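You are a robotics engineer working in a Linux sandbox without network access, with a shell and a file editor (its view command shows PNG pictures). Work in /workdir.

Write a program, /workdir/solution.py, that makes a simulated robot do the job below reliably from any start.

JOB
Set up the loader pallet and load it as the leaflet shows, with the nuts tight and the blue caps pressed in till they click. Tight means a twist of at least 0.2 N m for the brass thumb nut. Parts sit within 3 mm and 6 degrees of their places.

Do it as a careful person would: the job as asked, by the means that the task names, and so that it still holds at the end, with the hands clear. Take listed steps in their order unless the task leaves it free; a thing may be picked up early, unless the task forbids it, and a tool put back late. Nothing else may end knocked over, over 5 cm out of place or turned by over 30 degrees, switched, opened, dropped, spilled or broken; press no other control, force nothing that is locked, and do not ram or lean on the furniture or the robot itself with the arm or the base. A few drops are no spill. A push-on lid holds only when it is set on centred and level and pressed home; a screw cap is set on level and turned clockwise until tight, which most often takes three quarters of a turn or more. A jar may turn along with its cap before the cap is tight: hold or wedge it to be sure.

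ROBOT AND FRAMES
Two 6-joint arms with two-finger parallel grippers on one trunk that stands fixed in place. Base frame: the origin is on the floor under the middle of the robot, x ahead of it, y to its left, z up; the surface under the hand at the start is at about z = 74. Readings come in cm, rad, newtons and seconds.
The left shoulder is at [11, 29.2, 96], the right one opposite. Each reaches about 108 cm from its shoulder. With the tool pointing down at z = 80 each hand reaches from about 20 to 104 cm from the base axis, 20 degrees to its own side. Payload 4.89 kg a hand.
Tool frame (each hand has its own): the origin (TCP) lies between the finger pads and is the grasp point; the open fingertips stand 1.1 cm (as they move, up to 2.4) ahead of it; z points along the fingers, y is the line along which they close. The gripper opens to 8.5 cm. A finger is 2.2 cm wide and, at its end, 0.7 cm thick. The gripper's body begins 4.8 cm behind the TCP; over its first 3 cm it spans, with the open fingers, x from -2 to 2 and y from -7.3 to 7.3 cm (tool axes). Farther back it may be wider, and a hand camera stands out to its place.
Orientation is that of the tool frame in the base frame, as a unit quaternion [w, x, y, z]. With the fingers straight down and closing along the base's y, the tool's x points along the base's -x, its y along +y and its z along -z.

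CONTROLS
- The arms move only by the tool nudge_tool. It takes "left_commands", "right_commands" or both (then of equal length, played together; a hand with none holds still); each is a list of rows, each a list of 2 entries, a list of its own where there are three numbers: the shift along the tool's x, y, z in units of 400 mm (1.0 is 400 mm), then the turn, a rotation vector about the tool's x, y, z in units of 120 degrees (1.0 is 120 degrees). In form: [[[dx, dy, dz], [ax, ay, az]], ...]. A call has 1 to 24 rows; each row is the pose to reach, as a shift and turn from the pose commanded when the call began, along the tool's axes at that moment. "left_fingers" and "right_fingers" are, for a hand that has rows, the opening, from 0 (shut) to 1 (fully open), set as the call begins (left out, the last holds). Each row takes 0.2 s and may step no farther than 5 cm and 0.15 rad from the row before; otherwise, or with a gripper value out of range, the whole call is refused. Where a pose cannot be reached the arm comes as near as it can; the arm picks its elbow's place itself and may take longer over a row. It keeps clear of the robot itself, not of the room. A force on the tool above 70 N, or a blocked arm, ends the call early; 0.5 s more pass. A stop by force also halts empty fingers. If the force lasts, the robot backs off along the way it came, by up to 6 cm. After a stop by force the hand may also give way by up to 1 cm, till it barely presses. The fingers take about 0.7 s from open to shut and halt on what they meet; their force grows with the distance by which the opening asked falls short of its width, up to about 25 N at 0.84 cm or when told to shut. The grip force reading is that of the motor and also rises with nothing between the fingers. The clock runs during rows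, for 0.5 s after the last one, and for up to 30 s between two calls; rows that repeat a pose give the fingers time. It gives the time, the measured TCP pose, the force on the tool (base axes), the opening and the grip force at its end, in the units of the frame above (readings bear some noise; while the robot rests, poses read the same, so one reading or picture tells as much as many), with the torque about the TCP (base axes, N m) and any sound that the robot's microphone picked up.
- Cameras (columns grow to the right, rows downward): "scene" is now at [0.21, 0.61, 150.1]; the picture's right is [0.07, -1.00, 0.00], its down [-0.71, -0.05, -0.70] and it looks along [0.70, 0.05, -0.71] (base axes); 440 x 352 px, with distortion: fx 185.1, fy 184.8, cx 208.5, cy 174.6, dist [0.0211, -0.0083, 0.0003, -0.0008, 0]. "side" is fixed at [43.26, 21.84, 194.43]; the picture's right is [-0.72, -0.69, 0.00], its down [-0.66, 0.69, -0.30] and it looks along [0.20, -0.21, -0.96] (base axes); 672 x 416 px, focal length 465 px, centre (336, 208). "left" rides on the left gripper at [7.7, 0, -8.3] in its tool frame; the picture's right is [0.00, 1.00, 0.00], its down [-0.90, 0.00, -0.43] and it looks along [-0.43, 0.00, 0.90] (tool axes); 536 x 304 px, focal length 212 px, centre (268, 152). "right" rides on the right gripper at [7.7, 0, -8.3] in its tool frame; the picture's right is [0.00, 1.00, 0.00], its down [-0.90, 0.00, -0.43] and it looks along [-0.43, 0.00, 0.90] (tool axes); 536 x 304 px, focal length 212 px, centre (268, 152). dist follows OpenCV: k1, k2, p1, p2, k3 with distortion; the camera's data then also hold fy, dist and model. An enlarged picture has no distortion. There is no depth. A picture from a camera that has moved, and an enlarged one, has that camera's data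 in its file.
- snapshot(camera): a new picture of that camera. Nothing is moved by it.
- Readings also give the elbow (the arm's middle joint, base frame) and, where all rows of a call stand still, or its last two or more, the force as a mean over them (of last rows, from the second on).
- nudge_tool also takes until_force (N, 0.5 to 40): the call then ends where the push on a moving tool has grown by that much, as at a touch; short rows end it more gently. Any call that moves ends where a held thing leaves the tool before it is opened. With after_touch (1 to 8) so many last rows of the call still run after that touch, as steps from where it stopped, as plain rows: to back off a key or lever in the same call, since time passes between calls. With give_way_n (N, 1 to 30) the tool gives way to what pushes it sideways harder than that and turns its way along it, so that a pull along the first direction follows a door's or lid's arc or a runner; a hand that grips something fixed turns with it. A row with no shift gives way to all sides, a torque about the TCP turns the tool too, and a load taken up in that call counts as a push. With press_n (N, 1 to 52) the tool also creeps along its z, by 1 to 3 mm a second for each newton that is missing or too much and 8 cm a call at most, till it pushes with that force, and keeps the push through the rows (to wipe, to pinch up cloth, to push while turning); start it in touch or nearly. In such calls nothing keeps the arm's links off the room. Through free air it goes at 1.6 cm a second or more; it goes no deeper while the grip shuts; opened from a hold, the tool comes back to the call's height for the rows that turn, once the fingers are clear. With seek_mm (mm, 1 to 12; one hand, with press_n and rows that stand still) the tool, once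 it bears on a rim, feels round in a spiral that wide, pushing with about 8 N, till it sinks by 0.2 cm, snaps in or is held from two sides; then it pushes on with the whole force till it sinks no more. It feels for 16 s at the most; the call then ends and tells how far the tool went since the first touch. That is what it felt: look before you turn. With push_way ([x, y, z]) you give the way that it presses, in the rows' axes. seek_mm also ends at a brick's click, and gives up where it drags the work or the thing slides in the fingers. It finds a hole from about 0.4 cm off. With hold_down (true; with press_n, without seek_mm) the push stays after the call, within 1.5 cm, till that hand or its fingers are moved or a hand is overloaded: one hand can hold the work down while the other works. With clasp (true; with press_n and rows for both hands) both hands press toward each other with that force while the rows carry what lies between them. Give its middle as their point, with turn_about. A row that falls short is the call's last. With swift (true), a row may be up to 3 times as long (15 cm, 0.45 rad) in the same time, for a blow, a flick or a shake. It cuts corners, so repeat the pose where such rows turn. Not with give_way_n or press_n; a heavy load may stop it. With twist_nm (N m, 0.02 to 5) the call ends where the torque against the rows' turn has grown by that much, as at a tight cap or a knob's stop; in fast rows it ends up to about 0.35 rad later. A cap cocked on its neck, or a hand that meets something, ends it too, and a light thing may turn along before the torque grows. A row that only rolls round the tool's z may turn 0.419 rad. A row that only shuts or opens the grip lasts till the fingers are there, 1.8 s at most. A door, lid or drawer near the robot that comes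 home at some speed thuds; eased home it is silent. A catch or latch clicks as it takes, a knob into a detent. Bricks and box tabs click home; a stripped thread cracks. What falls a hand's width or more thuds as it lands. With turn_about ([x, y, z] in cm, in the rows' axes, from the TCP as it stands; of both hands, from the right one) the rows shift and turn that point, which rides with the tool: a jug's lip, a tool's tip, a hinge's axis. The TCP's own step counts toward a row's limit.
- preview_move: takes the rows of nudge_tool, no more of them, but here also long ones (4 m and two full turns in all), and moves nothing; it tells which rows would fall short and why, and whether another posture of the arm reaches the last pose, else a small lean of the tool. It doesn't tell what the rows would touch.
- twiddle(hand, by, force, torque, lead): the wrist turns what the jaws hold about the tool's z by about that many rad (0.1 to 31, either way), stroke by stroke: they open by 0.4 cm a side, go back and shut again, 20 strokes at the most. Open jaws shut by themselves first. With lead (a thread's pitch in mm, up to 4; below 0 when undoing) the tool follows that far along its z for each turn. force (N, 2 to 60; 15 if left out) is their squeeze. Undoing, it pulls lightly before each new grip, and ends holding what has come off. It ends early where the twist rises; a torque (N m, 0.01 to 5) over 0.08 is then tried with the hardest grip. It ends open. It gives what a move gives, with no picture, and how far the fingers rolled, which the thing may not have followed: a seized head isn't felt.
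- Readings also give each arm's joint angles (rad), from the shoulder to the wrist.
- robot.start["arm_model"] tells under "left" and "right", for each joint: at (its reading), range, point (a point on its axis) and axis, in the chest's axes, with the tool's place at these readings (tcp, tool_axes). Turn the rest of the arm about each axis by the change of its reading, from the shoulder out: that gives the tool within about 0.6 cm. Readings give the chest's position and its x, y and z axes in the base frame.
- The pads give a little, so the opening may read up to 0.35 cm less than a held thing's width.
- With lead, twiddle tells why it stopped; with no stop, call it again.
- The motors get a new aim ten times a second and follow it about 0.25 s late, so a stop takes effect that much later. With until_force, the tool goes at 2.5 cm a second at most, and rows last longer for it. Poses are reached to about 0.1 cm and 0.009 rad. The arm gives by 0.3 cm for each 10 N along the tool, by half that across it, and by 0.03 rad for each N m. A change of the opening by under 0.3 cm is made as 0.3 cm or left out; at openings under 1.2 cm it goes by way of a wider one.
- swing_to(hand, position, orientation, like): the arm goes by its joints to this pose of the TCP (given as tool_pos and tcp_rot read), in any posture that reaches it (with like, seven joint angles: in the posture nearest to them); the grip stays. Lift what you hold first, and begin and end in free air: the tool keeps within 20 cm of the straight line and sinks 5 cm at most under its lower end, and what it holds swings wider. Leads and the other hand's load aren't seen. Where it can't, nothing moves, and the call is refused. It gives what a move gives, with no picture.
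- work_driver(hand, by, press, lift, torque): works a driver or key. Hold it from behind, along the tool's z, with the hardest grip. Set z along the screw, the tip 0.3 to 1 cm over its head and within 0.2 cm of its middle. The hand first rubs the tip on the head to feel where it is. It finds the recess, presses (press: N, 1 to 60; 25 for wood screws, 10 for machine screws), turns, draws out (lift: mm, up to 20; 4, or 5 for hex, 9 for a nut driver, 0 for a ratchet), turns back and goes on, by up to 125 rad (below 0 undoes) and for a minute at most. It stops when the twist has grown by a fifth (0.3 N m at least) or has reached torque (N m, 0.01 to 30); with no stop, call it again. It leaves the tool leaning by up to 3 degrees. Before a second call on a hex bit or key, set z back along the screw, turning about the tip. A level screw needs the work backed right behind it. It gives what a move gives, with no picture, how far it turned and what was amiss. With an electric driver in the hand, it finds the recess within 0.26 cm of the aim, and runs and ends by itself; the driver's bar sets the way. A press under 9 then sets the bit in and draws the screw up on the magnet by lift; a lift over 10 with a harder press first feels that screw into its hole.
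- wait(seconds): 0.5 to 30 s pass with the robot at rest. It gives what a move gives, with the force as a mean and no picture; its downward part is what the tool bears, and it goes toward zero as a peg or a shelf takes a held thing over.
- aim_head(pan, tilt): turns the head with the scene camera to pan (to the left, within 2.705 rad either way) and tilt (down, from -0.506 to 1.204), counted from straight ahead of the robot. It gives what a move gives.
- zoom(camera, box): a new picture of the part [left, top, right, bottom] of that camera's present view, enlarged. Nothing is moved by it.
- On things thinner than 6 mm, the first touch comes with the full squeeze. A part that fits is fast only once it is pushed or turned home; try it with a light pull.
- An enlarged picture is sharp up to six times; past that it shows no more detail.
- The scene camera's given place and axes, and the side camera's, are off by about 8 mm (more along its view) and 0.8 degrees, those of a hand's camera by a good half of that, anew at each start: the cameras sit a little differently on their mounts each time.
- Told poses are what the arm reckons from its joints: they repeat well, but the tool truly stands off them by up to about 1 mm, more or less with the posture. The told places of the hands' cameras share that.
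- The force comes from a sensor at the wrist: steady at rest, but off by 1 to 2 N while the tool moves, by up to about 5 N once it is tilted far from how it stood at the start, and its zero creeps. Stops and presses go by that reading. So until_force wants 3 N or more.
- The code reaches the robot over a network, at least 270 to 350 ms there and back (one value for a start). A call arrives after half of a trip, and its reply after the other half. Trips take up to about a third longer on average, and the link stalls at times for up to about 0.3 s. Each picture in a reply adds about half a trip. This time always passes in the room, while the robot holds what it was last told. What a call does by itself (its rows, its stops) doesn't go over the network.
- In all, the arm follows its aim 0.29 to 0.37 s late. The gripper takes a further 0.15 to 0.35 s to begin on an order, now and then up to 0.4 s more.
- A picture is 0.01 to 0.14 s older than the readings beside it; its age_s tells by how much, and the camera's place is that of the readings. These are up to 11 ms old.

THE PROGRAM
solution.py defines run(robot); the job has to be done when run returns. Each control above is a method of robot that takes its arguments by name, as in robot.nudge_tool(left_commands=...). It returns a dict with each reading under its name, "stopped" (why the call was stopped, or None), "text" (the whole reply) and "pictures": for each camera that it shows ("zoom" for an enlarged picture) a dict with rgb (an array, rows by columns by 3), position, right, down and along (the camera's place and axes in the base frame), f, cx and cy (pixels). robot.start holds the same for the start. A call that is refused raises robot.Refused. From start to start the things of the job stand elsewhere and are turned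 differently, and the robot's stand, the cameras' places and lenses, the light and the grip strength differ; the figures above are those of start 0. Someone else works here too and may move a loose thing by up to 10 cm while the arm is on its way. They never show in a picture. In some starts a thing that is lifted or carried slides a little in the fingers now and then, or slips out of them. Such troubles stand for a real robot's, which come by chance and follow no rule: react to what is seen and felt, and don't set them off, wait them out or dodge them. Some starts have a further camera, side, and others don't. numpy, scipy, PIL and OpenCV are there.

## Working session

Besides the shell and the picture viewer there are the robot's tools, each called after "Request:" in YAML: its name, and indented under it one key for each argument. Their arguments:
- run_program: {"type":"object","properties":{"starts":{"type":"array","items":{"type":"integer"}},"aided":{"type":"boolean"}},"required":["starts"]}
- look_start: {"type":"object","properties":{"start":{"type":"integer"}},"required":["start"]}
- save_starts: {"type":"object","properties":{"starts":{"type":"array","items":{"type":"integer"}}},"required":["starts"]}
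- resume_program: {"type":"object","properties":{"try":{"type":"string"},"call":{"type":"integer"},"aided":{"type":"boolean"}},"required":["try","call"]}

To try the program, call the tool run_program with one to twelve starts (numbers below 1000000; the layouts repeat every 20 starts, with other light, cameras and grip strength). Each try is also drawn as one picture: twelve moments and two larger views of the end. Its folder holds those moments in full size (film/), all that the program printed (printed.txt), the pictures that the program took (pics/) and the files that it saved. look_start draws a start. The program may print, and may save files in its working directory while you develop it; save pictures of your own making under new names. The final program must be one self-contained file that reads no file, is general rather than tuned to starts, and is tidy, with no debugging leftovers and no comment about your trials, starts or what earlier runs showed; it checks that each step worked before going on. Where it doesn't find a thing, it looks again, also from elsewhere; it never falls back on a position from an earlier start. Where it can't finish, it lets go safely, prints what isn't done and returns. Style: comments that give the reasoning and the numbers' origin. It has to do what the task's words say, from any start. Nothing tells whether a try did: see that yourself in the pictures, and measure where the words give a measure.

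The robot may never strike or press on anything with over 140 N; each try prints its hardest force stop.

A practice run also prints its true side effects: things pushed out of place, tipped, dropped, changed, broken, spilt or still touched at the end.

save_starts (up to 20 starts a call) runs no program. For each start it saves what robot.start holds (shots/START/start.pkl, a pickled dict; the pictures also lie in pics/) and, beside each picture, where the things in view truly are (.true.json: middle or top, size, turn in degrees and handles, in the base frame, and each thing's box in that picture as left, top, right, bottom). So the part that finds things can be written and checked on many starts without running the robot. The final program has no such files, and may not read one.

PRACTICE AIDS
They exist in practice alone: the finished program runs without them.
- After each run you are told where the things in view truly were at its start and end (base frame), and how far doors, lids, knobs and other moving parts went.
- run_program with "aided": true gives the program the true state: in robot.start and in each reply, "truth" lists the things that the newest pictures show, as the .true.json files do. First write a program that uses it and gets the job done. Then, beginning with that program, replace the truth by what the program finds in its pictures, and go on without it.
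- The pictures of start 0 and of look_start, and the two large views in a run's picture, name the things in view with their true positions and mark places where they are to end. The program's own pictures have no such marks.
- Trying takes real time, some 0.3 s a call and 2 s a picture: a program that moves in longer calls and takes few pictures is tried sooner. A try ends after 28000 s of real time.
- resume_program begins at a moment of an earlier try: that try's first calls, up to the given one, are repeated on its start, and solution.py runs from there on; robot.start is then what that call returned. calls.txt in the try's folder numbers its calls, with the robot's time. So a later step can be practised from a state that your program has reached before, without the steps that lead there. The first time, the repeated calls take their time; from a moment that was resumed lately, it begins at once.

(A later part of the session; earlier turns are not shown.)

View /tmp/a.png

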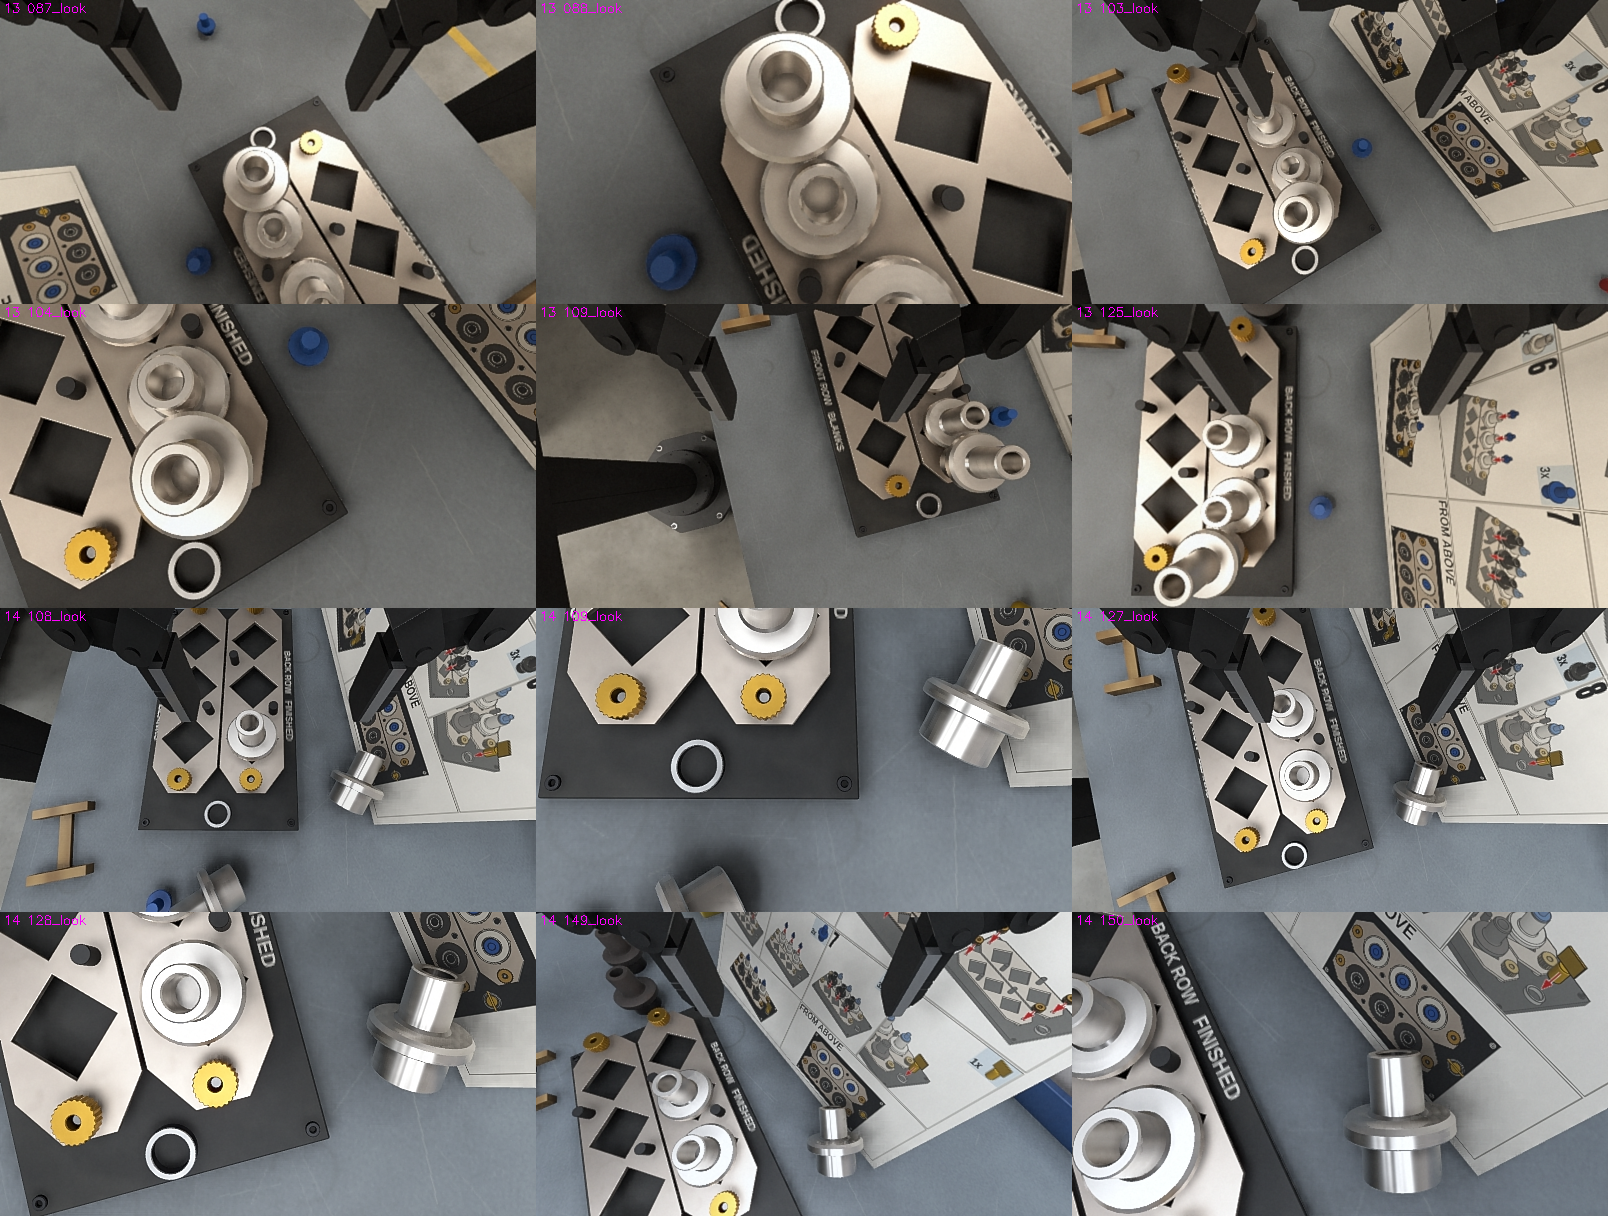

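```bash
cd /workdir; wc -l src/*; cat dev/mk.sh; cat src/a_geometry.py src/b_vision.py
```

```text
   378 src/a_geometry.py
   291 src/b_vision.py
   196 src/c_motion.py
   177 src/d_scene.py
   230 src/e_finding.py
   305 src/f_planning.py
   212 src/g_rig.py
   411 src/h_job.py
  2200 total
#!/bin/bash
cd /workdir; cat src/[a-z]_*.py > main.py
if [ "$1" = final ]; then cp main.py solution.py; else cat main.py dev/tail.py $1 > solution.py; fi
python3 -m py_compile solution.py
"""Sets up the loader pallet and loads it in the leaflet's order.

Spacers, pocket plates, thumb nuts, finished hubs (back row), blue caps, cast
blanks (front row), lot marker.  Every part has an edge model that is fitted to
the hand cameras' pictures: to find it, to see how it lies in the fingers, and
to check it at its place.  Lengths are in cm, angles in rad, poses 4 x 4.
"""
import copy
import itertools

import cv2
import numpy as np
from scipy import ndimage
from scipy.spatial import cKDTree
from scipy.spatial.transform import Rotation


class Trouble(Exception):
    """A step did not work out; the caller may look again and repeat it."""


class Lost(Trouble):
    """A part is no longer where it was known to be."""

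    def __init__(self, thing, how):
        super().__init__(f'a {thing.kind} {how}')
        self.thing = thing


class Stuck(Exception):
    """There is no way to go on."""


# ------------------------------------------------------------------- poses

UP = np.array([0.0, 0.0, 1.0])
DOWN = np.diag([-1.0, 1.0, -1.0, 1.0])   # fingers down, closing along y


def frame(position=(0, 0, 0), turn=(0, 0, 0)):
    """Pose, or array of poses, from positions and rotation vectors."""
    position, turn = np.broadcast_arrays(np.array(position, float), np.array(turn, float))
    pose = np.tile(np.eye(4), position.shape[:-1] + (1, 1))
    matrices = Rotation.from_rotvec(turn.reshape(-1, 3).copy()).as_matrix()
    pose[..., :3, :3] = matrices.reshape(position.shape + (3,))
    pose[..., :3, 3] = position
    return pose


def spin(yaw):
    return frame(turn=np.multiply.outer(yaw, UP))


def lean(tilt):
    """Tool orientation with the fingers leaning toward +x by tilt."""
    return frame(turn=np.multiply.outer(tilt, [0, -1, 0])) @ DOWN


def raised(pose, height):
    return frame(np.multiply.outer(height, UP)) @ pose


def invert(pose):
    return np.linalg.inv(pose)


def apply(pose, points):
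    return np.asarray(points, float) @ np.swapaxes(pose[..., :3, :3], -1, -2) + pose[..., None, :3, 3]


def spot(pose, point):
    return pose[..., :3, :3] @ np.asarray(point, float) + pose[..., :3, 3]


def turn_of(pose):
    return Rotation.from_matrix(pose[..., :3, :3]).as_rotvec()


def angle_between(poses, other):
    return np.arccos(np.clip(((poses[..., :3, :3] * other[:3, :3]).sum((-1, -2)) - 1) / 2, -1, 1))


def yaw_of(pose):
    return np.arctan2(pose[..., 1, 0], pose[..., 0, 0])


def tilt_of(pose):
    return np.arccos(np.clip(pose[..., 2, 2], -1, 1))


def wrap(angle):
    return (angle + np.pi) % (2 * np.pi) - np.pi


def length(vectors):
    return np.linalg.norm(vectors, axis=-1)


def unit(vectors):
    return vectors / (length(vectors)[..., None] + 1e-12)


def lattice(*axes):
    """All combinations of the axes' values, one to a row."""
    return np.stack(np.meshgrid(*axes, indexing='ij'), -1).reshape(-1, len(axes)).astype(float)


def span(half, step):
    count = int(round(half / step))
    return np.arange(-count, count + 1) * step


def ring_of(radius, count):
    angles = np.arange(count) * 2 * np.pi / count
    return radius * np.stack([np.cos(angles), np.sin(angles)], 1)


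def rectangle(x0, x1, y0, y1):
    return [(x0, y0), (x1, y0), (x1, y1), (x0, y1)]


def along_loop(loop, step):
    """Evenly spread points on a polygon's sides, and the sides' directions."""
    points, directions = [], []
    for a, b in zip(loop, np.roll(loop, -1, 0)):
        count = max(1, int(round(length(b - a) / step)))
        points.append(a + np.outer((np.arange(count) + 0.5) / count, b - a))
        directions.append(np.tile(unit(b - a), (count, 1)))
    return np.vstack(points), np.vstack(directions)


def at_height(points, z):
    return np.column_stack([points, np.full(len(points), float(z))])


# ------------------------------------------------------------------ shapes

class Section:
    """A plane region, shrunk by a hair so that its own border lies outside."""

    def __init__(self, loops):
        corners = np.vstack(loops)
        self.scale = min(100.0, 1500 / np.ptp(corners, axis=0).max())
        self.origin = corners.min(0) - 3 / self.scale
        size = np.ceil(np.ptp(corners, axis=0) * self.scale).astype(int) + 7
        mask = np.zeros(size[::-1], np.uint8)
        cv2.fillPoly(mask, [np.round((loop - self.origin) * self.scale).astype(np.int32) for loop in loops], 1)
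        self.mask = cv2.erode(mask, np.ones((5, 5), np.uint8)) > 0

    def holds(self, a, b):
        rows, columns = self.mask.shape
        column = np.clip(np.round((a - self.origin[0]) * self.scale), 0, columns - 1).astype(int)
        row = np.clip(np.round((b - self.origin[1]) * self.scale), 0, rows - 1).astype(int)
        return self.mask[row, column]


class Turned:
    """A solid of revolution about z; the profile lists (radius, height) anticlockwise."""

    def __init__(self, profile, at=(0, 0, 0)):
        self.profile, self.pose = np.array(profile, float), frame(at)
        solid_core = np.outer(self.profile[:, 0] == 0, [0.1, 0])   # the axis is no border
        self.section = Section([self.profile - solid_core])

    def contains(self, points):
        return self.section.holds(length(points[..., :2]), points[..., 2])

    def edges(self, eye):
        """The profile's circles, and the flanks' outlines as seen from the eye."""
        points, directions = [], []
        for (r, z), (r2, z2) in zip(self.profile, np.roll(self.profile, -1, 0)):
            if r > 0:
                circle = ring_of(r, int(np.clip(40 * r, 24, 64)))
                points.append(at_height(circle, z))
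                directions.append(at_height(circle[:, ::-1] * [-1, 1] / r, 0))
            if z2 - z > 0.3:
                grazing = (r + (r2 - r) * (eye[2] - z) / (z2 - z)) / (length(eye[:2]) + 1e-6)
                for side in (-1, 1) if abs(grazing) < 0.95 else ():
                    angle = np.arctan2(eye[1], eye[0]) + side * np.arccos(grazing)
                    a, b = np.array([[r, r, z], [r2, r2, z2]]) * [np.cos(angle), np.sin(angle), 1]
                    count = int((z2 - z) / 0.2)
                    points.append(a + np.outer((np.arange(count) + 0.5) / count, b - a))
                    directions.append(np.tile(unit(b - a), (count, 1)))
        return np.vstack(points), np.vstack(directions)

    def skin(self):
        outline = np.vstack([self.profile, along_loop(self.profile, 0.8)[0]])
        points = np.vstack([at_height(ring_of(r, int(14 * r) + 1), z) for r, z in outline])
        return points[np.unique(np.round(points / 0.25), axis=0, return_index=True)[1]]


class Slab:
    """Polygons (an outline, then its holes) drawn out from one height to another."""

    def __init__(self, loops, bottom, top, step, pose=np.eye(4)):
        self.loops = [np.array(loop, float) for loop in loops]
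        self.bottom, self.top, self.step, self.pose = bottom, top, step, pose
        self.section = Section(self.loops)
        sides = [along_loop(loop, step) for loop in self.loops]
        self.rim, self.rim_directions = (np.vstack(part) for part in zip(*sides))

    def contains(self, points):
        between = (points[..., 2] > self.bottom + 0.02) & (points[..., 2] < self.top - 0.02)
        return between & self.section.holds(points[..., 0], points[..., 1])

    def edges(self, eye):
        points = [at_height(self.rim, self.top), at_height(self.rim, self.bottom)]
        directions = [at_height(self.rim_directions, 0)] * 2
        if self.top - self.bottom > 2:
            for z in np.arange(self.bottom + self.step / 2, self.top, self.step):
                points.append(at_height(self.loops[0], z))
                directions.append(np.tile(UP, (len(self.loops[0]), 1)))
        return np.vstack(points), np.vstack(directions)

    def skin(self):
        low, high = self.loops[0].min(0), self.loops[0].max(0)
        face = lattice(np.arange(low[0], high[0], self.step), np.arange(low[1], high[1], self.step))
        face = face[self.section.holds(face[:, 0], face[:, 1])]
        levels = np.linspace(self.top, self.bottom, int((self.top - self.bottom) / 1.4) + 1)
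        return np.vstack([at_height(face, self.top)] + [at_height(self.rim, z) for z in levels])


class Shape:
    """A rigid thing made of solids."""

    # Steps along a line of sight: fine near the edge, then as far as the tallest part.
    STEPS = np.r_[np.arange(0.04, 0.5, 0.04), np.arange(0.5, 9, 0.15)]

    def __init__(self, *solids):
        self.solids = solids
        self.skin = np.vstack([apply(solid.pose, solid.skin()) for solid in solids])
        self.low, self.high = self.skin.min(0), self.skin.max(0)
        self.radius = length(self.skin[:, :2]).max()
        self.middle = np.array([0, 0, (self.low[2] + self.high[2]) / 2])
        self.size = max(self.radius, self.high[2] - self.middle[2])

    def contains(self, points):
        return np.any([solid.contains(apply(invert(solid.pose), points)) for solid in self.solids], 0)

    def edges(self, eye):
        """Points on the edges that show from the eye, and the edges' directions."""
        points, directions = [], []
        for solid in self.solids:
            p, d = solid.edges(spot(invert(solid.pose), eye))
            points.append(apply(solid.pose, p))
            directions.append(d @ solid.pose[:3, :3].T)
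        points, directions = np.vstack(points), np.vstack(directions)
        sight = points[:, None] + self.STEPS[:, None] * unit(eye - points)[:, None]
        shown = ~self.contains(sight).any(1)
        return points[shown], directions[shown]


def cylinder(radius, bottom, top, at=(0, 0, 0)):
    return Turned([(0, bottom), (radius, bottom), (radius, top), (0, top)], at)


# The sizes below were measured in enlarged hand-camera pictures.  A part's
# origin is the middle of its underside.  The pallet's origin is on its top,
# amid the studs; x runs along it toward the ring, y toward the back row.
TABLE_Z = 74.0
PALLET_THICK, SPACER_HIGH, PLATE_THICK, HUB_HIGH = 1.2, 1.5, 0.5, 7.2
STUD_X, ROW_Y, STUD_HIGH, RING_X, RING_HIGH = 13.8, 4.4, 2.92, 17.9, 0.88
POCKETS_X = (-8.0, 0.0, 8.0)
POST = np.array([4.0, 2.8])
CAP_PLUG = 1.12                     # how far a clicked cap reaches into the hub
PALLET_OUTLINE = rectangle(-16.41, 19.96, -10.43, 10.43)
LETTERING = [rectangle(-8.5, 8.5, 8.4 * side, 10.2 * side) for side in (-1, 1)]
STUDS = [(x, y) for y in (ROW_Y, -ROW_Y) for x in (-STUD_X, STUD_X)]


def stud(at=(0, 0, 0), bottom=0.0):
    return Turned([(0, bottom), (0.4, bottom), (0.4, STUD_HIGH - 0.1), (0.3, STUD_HIGH), (0, STUD_HIGH)], at)


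def spacer(at=(0, 0, 0)):
    return Turned([(0.45, 0), (1, 0), (1, 1.43), (0.94, 1.5), (0.5, 1.5), (0.44, 1.44)], at)


def socket(at=(0, 0, 0)):
    return Turned([(1.26, 0), (1.69, 0), (1.69, RING_HIGH), (1.26, RING_HIGH)], at)


PLATE_BODY = Slab(
    [[(15.3, -1.8), (15.3, 1.8), (12, 4.2), (-12, 4.2), (-15.3, 1.8), (-15.3, -1.8), (-12, -4.2), (12, -4.2)]]
    + [ring_of(3.54, 4) + (x, 0) for x in POCKETS_X]
    + [ring_of(0.463, 20) + (x, 0) for x in (-STUD_X, STUD_X)], 0, PLATE_THICK, 0.5)
PALLET_BODY = Slab([PALLET_OUTLINE], -PALLET_THICK, 0, 0.6)
PALLET_FITTINGS = [stud((x, y, 0)) for x, y in STUDS] + [socket((RING_X, 0, 0))]

SHAPES = {
    'spacer': Shape(spacer()),
    'nut': Shape(Turned([(0.44, 0), (0.97, 0), (0.97, 0.5), (1.36, 0.53), (1.36, 1.54), (1.3, 1.6),
                         (0.48, 1.6), (0.43, 1.54)])),
    'cap': Shape(Turned([(0, 0), (0.93, 0), (0.95, CAP_PLUG), (1.48, CAP_PLUG), (1.48, 1.4), (0.69, 1.4),
                         (0.69, 2.9), (0, 2.9)])),
    'hub': Shape(Turned([(0, 0), (2.3, 0), (2.3, 2.6), (3.3, 2.6), (3.3, 3.3), (3.05, 3.6), (1.8, 3.63),
                         (1.6, 3.85), (1.6, 7.08), (1.5, 7.2), (1.1, 7.2), (1, 7.08), (1, 0.2), (0, 0.2)])),
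    'blank': Shape(Turned([(0.95, 0), (2.28, 0), (2.34, 2.65), (3.34, 2.65), (3.35, 3.5), (1.9, 3.8),
                           (1.7, 4), (1.63, 7.15), (1.5, 7.3), (0.98, 7.3)])),
    'marker': Shape(cylinder(1.19, 0, 2.8), Slab([rectangle(-2, 2, -0.2, 0.2)], 2.8, 5.8, 0.3)),
    'plate': Shape(PLATE_BODY, *[cylinder(0.6, 0.5, 2.3, (*(side * POST), 0)) for side in (-1, 1)]),
    'pallet': Shape(PALLET_BODY, *PALLET_FITTINGS),
    'outline': Shape(PALLET_BODY),
    'fittings': Shape(*PALLET_FITTINGS),
    'stud': Shape(stud()),
    'stud tip': Shape(stud(bottom=SPACER_HIGH + PLATE_THICK)),
    'spaced pallet': Shape(PALLET_BODY, *PALLET_FITTINGS, *[spacer((x, y, 0)) for x, y in STUDS]),
    'socket': Shape(socket()),
    # An A3 sheet that leans back on a stand; the origin is the middle of its lower edge.
    'leaflet': Shape(Slab([rectangle(-21.1, 21.1, 0, 29.7)], -0.2, 0, 1.0, frame(turn=(np.radians(58.5), 0, 0)))),
    'bin': Shape(Slab([rectangle(-7.4, 7.4, -11.2, 11.2)], 0, 12.8, 1.0)),
}
COUNTS = {'spacer': 4, 'plate': 2, 'nut': 4, 'hub': 3, 'cap': 3, 'blank': 3, 'marker': 1}
MOST_TILT = {'spacer': np.pi / 2}    # it is the same both ways up


def attitudes(kind):
    """The ways in which a part may lie with its middle at the origin, each with the yaws that it may have."""
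    rolls = np.arange(6 if kind == 'marker' else 1) * np.pi / 6    # the others are round
    for tilt, roll in itertools.product(np.arange(0, MOST_TILT.get(kind, np.pi) + 0.01, np.pi / 12), rolls):
        count = max(1, int(round(24 * np.sin(tilt))))
        pose = frame(turn=(0, tilt, 0)) @ spin(roll) @ frame(-SHAPES[kind].middle)
        yield pose, np.arange(count) * 2 * np.pi / count


# ----------------------------------------------------------------- gripper

FULL_OPENING = 8.5
PAD_HALF = 1.1
# The hand camera in the tool frame as the robot's description gives it; its
# axes are the picture's right, down and the line of sight.
CAMERA_PITCH = np.arcsin(0.4303)
CAMERA_MOUNT = frame((7.7, 0, -8.29), (0, -CAMERA_PITCH, 0)) @ spin(np.pi / 2)


def fingertip(opening):
    """How far the tips stand ahead of the TCP: they swing on 5.7 cm links."""
    return np.sqrt(5.715 ** 2 - (opening / 2 - 0.5) ** 2) - 3.27


def hand_boxes(opening):
    """The gripper as boxes (low corner, high corner) in the tool frame; the fingers come first."""
    y, z = opening / 2, fingertip(opening)
    finger = [((-PAD_HALF, y, z - 3.8), (PAD_HALF, y + 0.7, z)),               # pad
              ((-PAD_HALF, y + 0.7, z - 4.3), (PAD_HALF, y + 1.3, z - 0.6)),   # its back
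              ((-2, y, -5), (2, y + 3.1, z - 4.2))]                            # knuckle
    other = [((a[0], -b[1], a[2]), (b[0], -a[1], b[2])) for a, b in finger]
    body = [((-2, -7.3, -11), (2, 7.3, -4.8)),         # outer links
            ((-3.8, -4.2, -22), (3.8, 4.2, -7.8)),     # housing
            ((-5.5, -1.8, -16), (0, 1.8, -8.3)),       # plug
            ((0, -2.3, -16), (9.8, 2.3, -7.4))]        # camera
    return np.array(finger + other + body, float)


def corners_of(boxes):
    return np.vstack([lattice(*np.transpose(box)) for box in boxes])


def box_distance(points, boxes):
    """Distance from each point to the nearest box; below zero inside one."""
    nearest = np.inf
    for low, high in boxes:
        outside = np.maximum(low - points, points - high)
        nearest = np.minimum(nearest, length(np.maximum(outside, 0)) + np.minimum(outside.max(-1), 0))
    return nearest


def sight_blocked(eye, points, boxes):
    """Whether the line from the eye to each point passes through a box."""
    rate = 1 / (points - eye + 1e-9)
    blocked = np.zeros(points.shape[:-1], bool)
    for low, high in boxes:
        a, b = (low - eye) * rate, (high - eye) * rate
        enters, leaves = np.minimum(a, b).max(-1), np.maximum(a, b).min(-1)
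        blocked |= (enters < leaves) & (leaves > 0) & (enters < 1)
    return blocked


# ---------------------------------------------------------------- pictures

def picture_pose(picture):
    pose = frame(picture['position'])
    axes = np.column_stack([picture['right'], picture['down'], picture['along']])
    pose[:3, :3] = Rotation.from_matrix(axes).as_matrix()
    return pose


def sample(image, pixels, outside=0):
    """Interpolated image values; pixel (0.5, 0.5) is the middle of the first one."""
    flat = (np.clip(pixels, -9, 9999) - 0.5).astype(np.float32).reshape(-1, 2)
    padded = np.zeros((len(flat) // 1024 + 1, 1024, 2), np.float32)   # remap wants a modest 2-D map
    padded.reshape(-1, 2)[:len(flat)] = flat
    values = cv2.remap(image, padded, None, cv2.INTER_LINEAR, borderValue=(outside,) * 4)
    return values.reshape((-1,) + image.shape[2:])[:len(flat)].reshape(pixels.shape[:-1] + image.shape[2:])


def gradients(image, blur):
    smooth = cv2.GaussianBlur(image, (0, 0), blur)
    return cv2.Sobel(smooth, -1, 1, 0) / 8, cv2.Sobel(smooth, -1, 0, 1) / 8


def edge_field(image, blur, sharpness=1.0):
    """Edge direction as (cos 2a, sin 2a), fading out where the step is faint.

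    The doubled angle makes dark-on-bright and bright-on-dark alike, as metal
    shows either way.  A step of about 7 % of the brightness counts half.
    """
    gx, gy = gradients(image, blur)
    xx, yy, xy = (gx * gx).mean(2), (gy * gy).mean(2), (gx * gy).mean(2)
    level = cv2.GaussianBlur(image.mean(2), (0, 0), 3 * blur)
    faint = (0.05 * level + 2.5) / (2.5 * np.hypot(blur, sharpness))
    return np.dstack([xx - yy, 2 * xy]) / (xx + yy + faint ** 2)[..., None]


def doubled(normals):
    return np.stack([normals[..., 0] ** 2 - normals[..., 1] ** 2, 2 * normals[..., 0] * normals[..., 1]], -1)


class View:
    """A picture with its camera.  A hand camera's view follows the arm's calibration."""

    def __init__(self, picture, arm=None):
        self.image = picture['rgb'].astype(np.float32)
        self.size = np.array(self.image.shape[1::-1])
        self.focal, self.centre = picture['f'], np.array([picture['cx'], picture['cy']])
        self.arm, self.tool, self.fingers = arm, picture_pose(picture), []
        if arm:
            # The picture gives the finer axes, the arm's reading the steadier place.
            self.tool = self.tool @ invert(CAMERA_MOUNT)
            self.tool[:3, 3] = arm.pose[:3, 3]
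            self.fingers = hand_boxes(arm.opening)[:6]
        self.gradients = gradients(self.image, 0.9)
        self.fields, self.hidden = {}, None

    def without(self, things):
        """The same view, with the things blotted out."""
        other = copy.copy(self)
        other.hidden = np.any([thing.mask(self, 0.12) for thing in things], 0).astype(np.float32) if things else None
        return other

    def repainted(self, grey):
        """The same view with a grey picture in place of its own."""
        other = copy.copy(self)
        other.image = np.dstack([grey] * 3).astype(np.float32)
        other.gradients, other.fields = gradients(other.image, 0.9), {}
        return other

    @property
    def mount(self):
        return self.arm.mount if self.arm else np.eye(4)

    @property
    def camera(self):
        return self.tool @ self.mount

    @property
    def eye(self):
        return self.camera[:3, 3]

    def relative(self, pose):
        return invert(self.camera) @ pose

    def pixels(self, points):
        """Projects points that are given in the camera's frame."""
        return self.centre + self.focal * points[..., :2] / np.maximum(points[..., 2:], 0.1)

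    def project(self, points):
        return self.pixels(apply(invert(self.camera), points))

    def detail(self, point):
        """Pixels to a cm at a point."""
        return self.focal / length(point - self.eye)

    def slant(self, points):
        return np.arccos(unit(self.eye - points)[..., 2])

    def shows(self, points):
        """Whether points (camera frame) lie in the picture and clear of the fingers."""
        pixels = self.pixels(points)
        inside = np.all((pixels > 3) & (pixels < self.size - 3), -1)
        if self.hidden is not None:
            inside &= sample(self.hidden, pixels) == 0
        return inside & ~sight_blocked(self.mount[:3, 3], apply(self.mount, points), self.fingers)

    def painted(self, polygons, margin):
        """A mask of the picture: polygons (pixels), widened by so many pixels."""
        mask = np.zeros(self.image.shape[:2], np.uint8)
        polygons = [np.clip(polygon, -1e4, 1e4).astype(np.int32) for polygon in polygons]
        cv2.fillPoly(mask, polygons, 1)
        return cv2.polylines(mask, polygons, True, 1, 2 * int(margin) + 1) > 0

    def mask(self, clouds, margin):
        """The part of the picture that convex things take up, each given by points."""
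        hulls = [cv2.convexHull(self.project(points).astype(np.float32))[:, 0] for points in clouds]
        return np.any([self.painted([hull], margin) for hull in hulls], 0)

    def within(self, mask, points):
        return sample(mask.astype(np.float32), self.project(points)) > 0.99

    def edges(self, shape, relative):
        points, directions = shape.edges(invert(relative)[:3, 3])
        shown = self.shows(apply(relative, points))
        return points[shown], directions[shown], shown.mean()

    def outline(self, relative, points, directions):
        """Edge points in the picture, with their normals."""
        pixels = self.pixels(apply(relative, points))
        tangent = unit(self.pixels(apply(relative, points + 0.01 * directions)) - pixels)
        return pixels, tangent[..., ::-1] * [1, -1]

    def agreement(self, pixels, normals, blur):
        """How well the picture's edges follow an outline: 0 for chance, 1 at best."""
        blur = round(float(np.clip(blur, 0.8, 6)) * 2.5) / 2.5
        if blur not in self.fields:
            self.fields[blur] = edge_field(self.image, blur)
        return (sample(self.fields[blur], pixels) * doubled(normals)).sum(-1).mean(-1)

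    def snap(self, pixels, normals, reach):
        """Distance along each normal to a near and strong edge, and a weight for it."""
        offsets = np.linspace(-reach, reach, int(3 * reach) + 3)
        line = pixels[:, None] + offsets[:, None] * normals[:, None]
        gx, gy = (sample(g, line) for g in self.gradients)
        strength = length(gx * normals[:, None, :1] + gy * normals[:, None, 1:])
        before, middle, after = strength[:, :-2], strength[:, 1:-1], strength[:, 2:]
        merit = np.sqrt(middle) * (middle >= before) * (middle > after) * np.exp(-1.4 * (offsets[1:-1] / reach) ** 2)
        best = (np.arange(len(pixels)), merit.argmax(1))
        a, b, c = before[best], middle[best], after[best]
        fraction = np.clip(0.5 * (a - c) / np.minimum(a - 2 * b + c, -1e-6), -1, 1)
        weight = (merit[best] > 0) * b ** 2 / (b ** 2 + 5.0 ** 2)   # grain alone gives about 2
        return offsets[1:-1][best[1]] + fraction * (offsets[1] - offsets[0]), weight

    def score(self, shape, pose, apart=0.001):
        """Agreement of a shape at a pose, and the share of its edges that is in sight.

        Edges that show less than apart (cm) from one another count once.
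        """
        relative = self.relative(pose)
        points, directions, share = self.edges(shape, relative)
        if len(points) < 12:
            return 0.0, 0.0
        detail = self.detail(pose[:3, 3])
        pixels, normals = self.outline(relative, points, directions)
        distinct = np.unique(np.round(pixels / (apart * detail)), axis=0, return_index=True)[1]
        return float(self.agreement(pixels[distinct], normals[distinct], 0.025 * detail)), share

    def ratings(self, shape, poses, step):
        """The agreement for each of many like poses, step apart."""
        relative = self.relative(poses)
        points, directions, _ = self.edges(shape, relative[len(poses) // 2])
        if len(points) < 12:
            return np.zeros(len(poses))
        thin = slice(None, None, len(points) // 150 + 1)
        blur = 0.45 * step * self.detail(poses[len(poses) // 2][:3, 3])
        return np.concatenate([self.agreement(*self.outline(chunk, points[thin], directions[thin]), blur)
                               for chunk in np.array_split(relative, len(poses) // 2000 + 1)])

    def search(self, shape, poses, step):
        """The best of those poses, and its agreement."""
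        ratings = self.ratings(shape, poses, step)
        return poses[ratings.argmax()], float(ratings.max())


def solve(misfit, x, spread, tolerance):
    """Robust Gauss-Newton steps.  misfit gives (errors, weights); spread is how far x may be from 0."""
    for _ in range(4):
        errors, weights = misfit(x)
        slopes = np.column_stack([(misfit(x + 1e-4 * e)[0] - errors) / 1e-4 for e in np.eye(len(x))])
        weighted = slopes.T * weights / (1 + (errors / tolerance) ** 2)
        x = x - np.linalg.solve(weighted @ slopes + np.diag(spread ** -2.0), weighted @ errors + x / spread ** 2)
    return x


def fit(views, shape, relatives, spread, reach, x=None):
    """Pulls a shape's edges onto the pictures' edges, from at most reach (cm) away.

    relatives(x) gives the shape's pose in each view's camera for the unknowns x.
    """
    spread = np.array(spread, float)
    x = np.zeros(len(spread)) if x is None else x
    for share in (1, 0.7, 0.45, 0.3, 0.2):
        targets = []
        for view, relative in zip(views, relatives(x)):
            points, directions, _ = view.edges(shape, relative)
            pixels, normals = view.outline(relative, points, directions)
            within = max(2.0, share * reach * view.focal / length(relative[:3, 3]))
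            offsets, weights = view.snap(pixels, normals, within)
            targets.append((view, points, pixels + offsets[:, None] * normals, normals / within, weights))

        def misfit(x):
            errors = [((view.pixels(apply(relative, points)) - pixels) * normals).sum(1)
                      for (view, points, pixels, normals, _), relative in zip(targets, relatives(x))]
            return np.concatenate(errors), np.concatenate([target[4] for target in targets])

        x = solve(misfit, x, spread, 0.3)
    return x


def varied(pose, change, pivot=(0, 0, 0)):
    """The pose shifted by change[:3] and turned about its pivot by change[3:], in the outer axes."""
    centre = spot(pose, pivot)
    return frame(centre + change[..., :3], change[..., 3:]) @ frame(-centre) @ pose


FIXED = 1e-4   # the spread of an unknown that is not to change


def refine(views, shape, pose, spread, reach):
    """Fits a pose; spread is for x, y, z and the three turns."""
    cameras = [invert(view.camera) for view in views]
    x = fit(views, shape, lambda x: [camera @ varied(pose, x, shape.middle) for camera in cameras], spread, reach)
    return varied(pose, x, shape.middle)


def shifts(pose, half, step, yaws=(0.0,)):
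    """Poses on a level grid around a pose."""
    grid = lattice(span(half, step), span(half, step), [0], [0], [0], yaws)
    return varied(pose, grid)


class Ground:
    """A square grid in the base frame's x and y, on which pictures are laid out flat."""

    def __init__(self, low, high, step):
        self.step, self.low = step, np.array(low, float)
        xs, ys = (np.arange(a, b, step) for a, b in zip(low, high))
        self.points = np.dstack(np.meshgrid(xs, ys))

    def at(self, z):
        return np.dstack([self.points, np.full(self.points.shape[:2], z)])

    def cells(self, points):
        index = np.round((points[..., :2] - self.low) / self.step).astype(int)
        index = np.clip(index, 0, np.array(self.points.shape[1::-1]) - 1)
        return index[..., 1], index[..., 0]

    def picture(self, view, z):
        """The view as it falls on the level z, and the size of its pixels in cells."""
        pixel_size = (view.eye[2] - np.mean(z)) / view.focal / self.step
        image = view.image if pixel_size > 0.7 else cv2.GaussianBlur(view.image, (0, 0), 0.5 / pixel_size)
        return sample(image, view.project(self.at(z))), pixel_size

    def field(self, view, z, blur, usable):
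        """The edge field of that picture; usable masks the view."""
        picture, pixel_size = self.picture(view, z)
        field = edge_field(picture, max(blur / self.step, 0.6 * pixel_size), pixel_size)
        return field * view.within(usable, self.at(z))[..., None]

    def match(self, field, points, normals):
        """For each cell, the agreement of a flat outline whose origin is put there."""
        half = int(np.abs(points).max() / self.step) + 2
        kernel = np.zeros((2 * half + 1, 2 * half + 1, 2), np.float32)
        index = np.round(points / self.step).astype(int) + half
        np.add.at(kernel, (index[:, 1], index[:, 0]), doubled(normals) / len(points))
        return sum(cv2.filter2D(np.ascontiguousarray(field[..., k]), -1, kernel[..., k],
                                borderType=cv2.BORDER_CONSTANT) for k in (0, 1))

    def match_turning(self, field, points, directions, yaws):
        """The best agreement of an outline over the yaws, and that yaw, for each cell."""
        turns = spin(yaws)[:, :2, :2]
        scores = np.array([self.match(field, points @ turn.T, (directions[:, ::-1] * [1, -1]) @ turn.T)
                           for turn in turns])
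        return scores.max(0), yaws[scores.argmax(0)]

    def peaks(self, scores, least, apart):
        """Cells of the local maxima above least, best first."""
        top = (scores >= ndimage.maximum_filter(scores, int(2 * apart / self.step) + 1)) & (scores > least)
        return sorted(zip(*np.nonzero(top)), key=lambda cell: -scores[cell])
```

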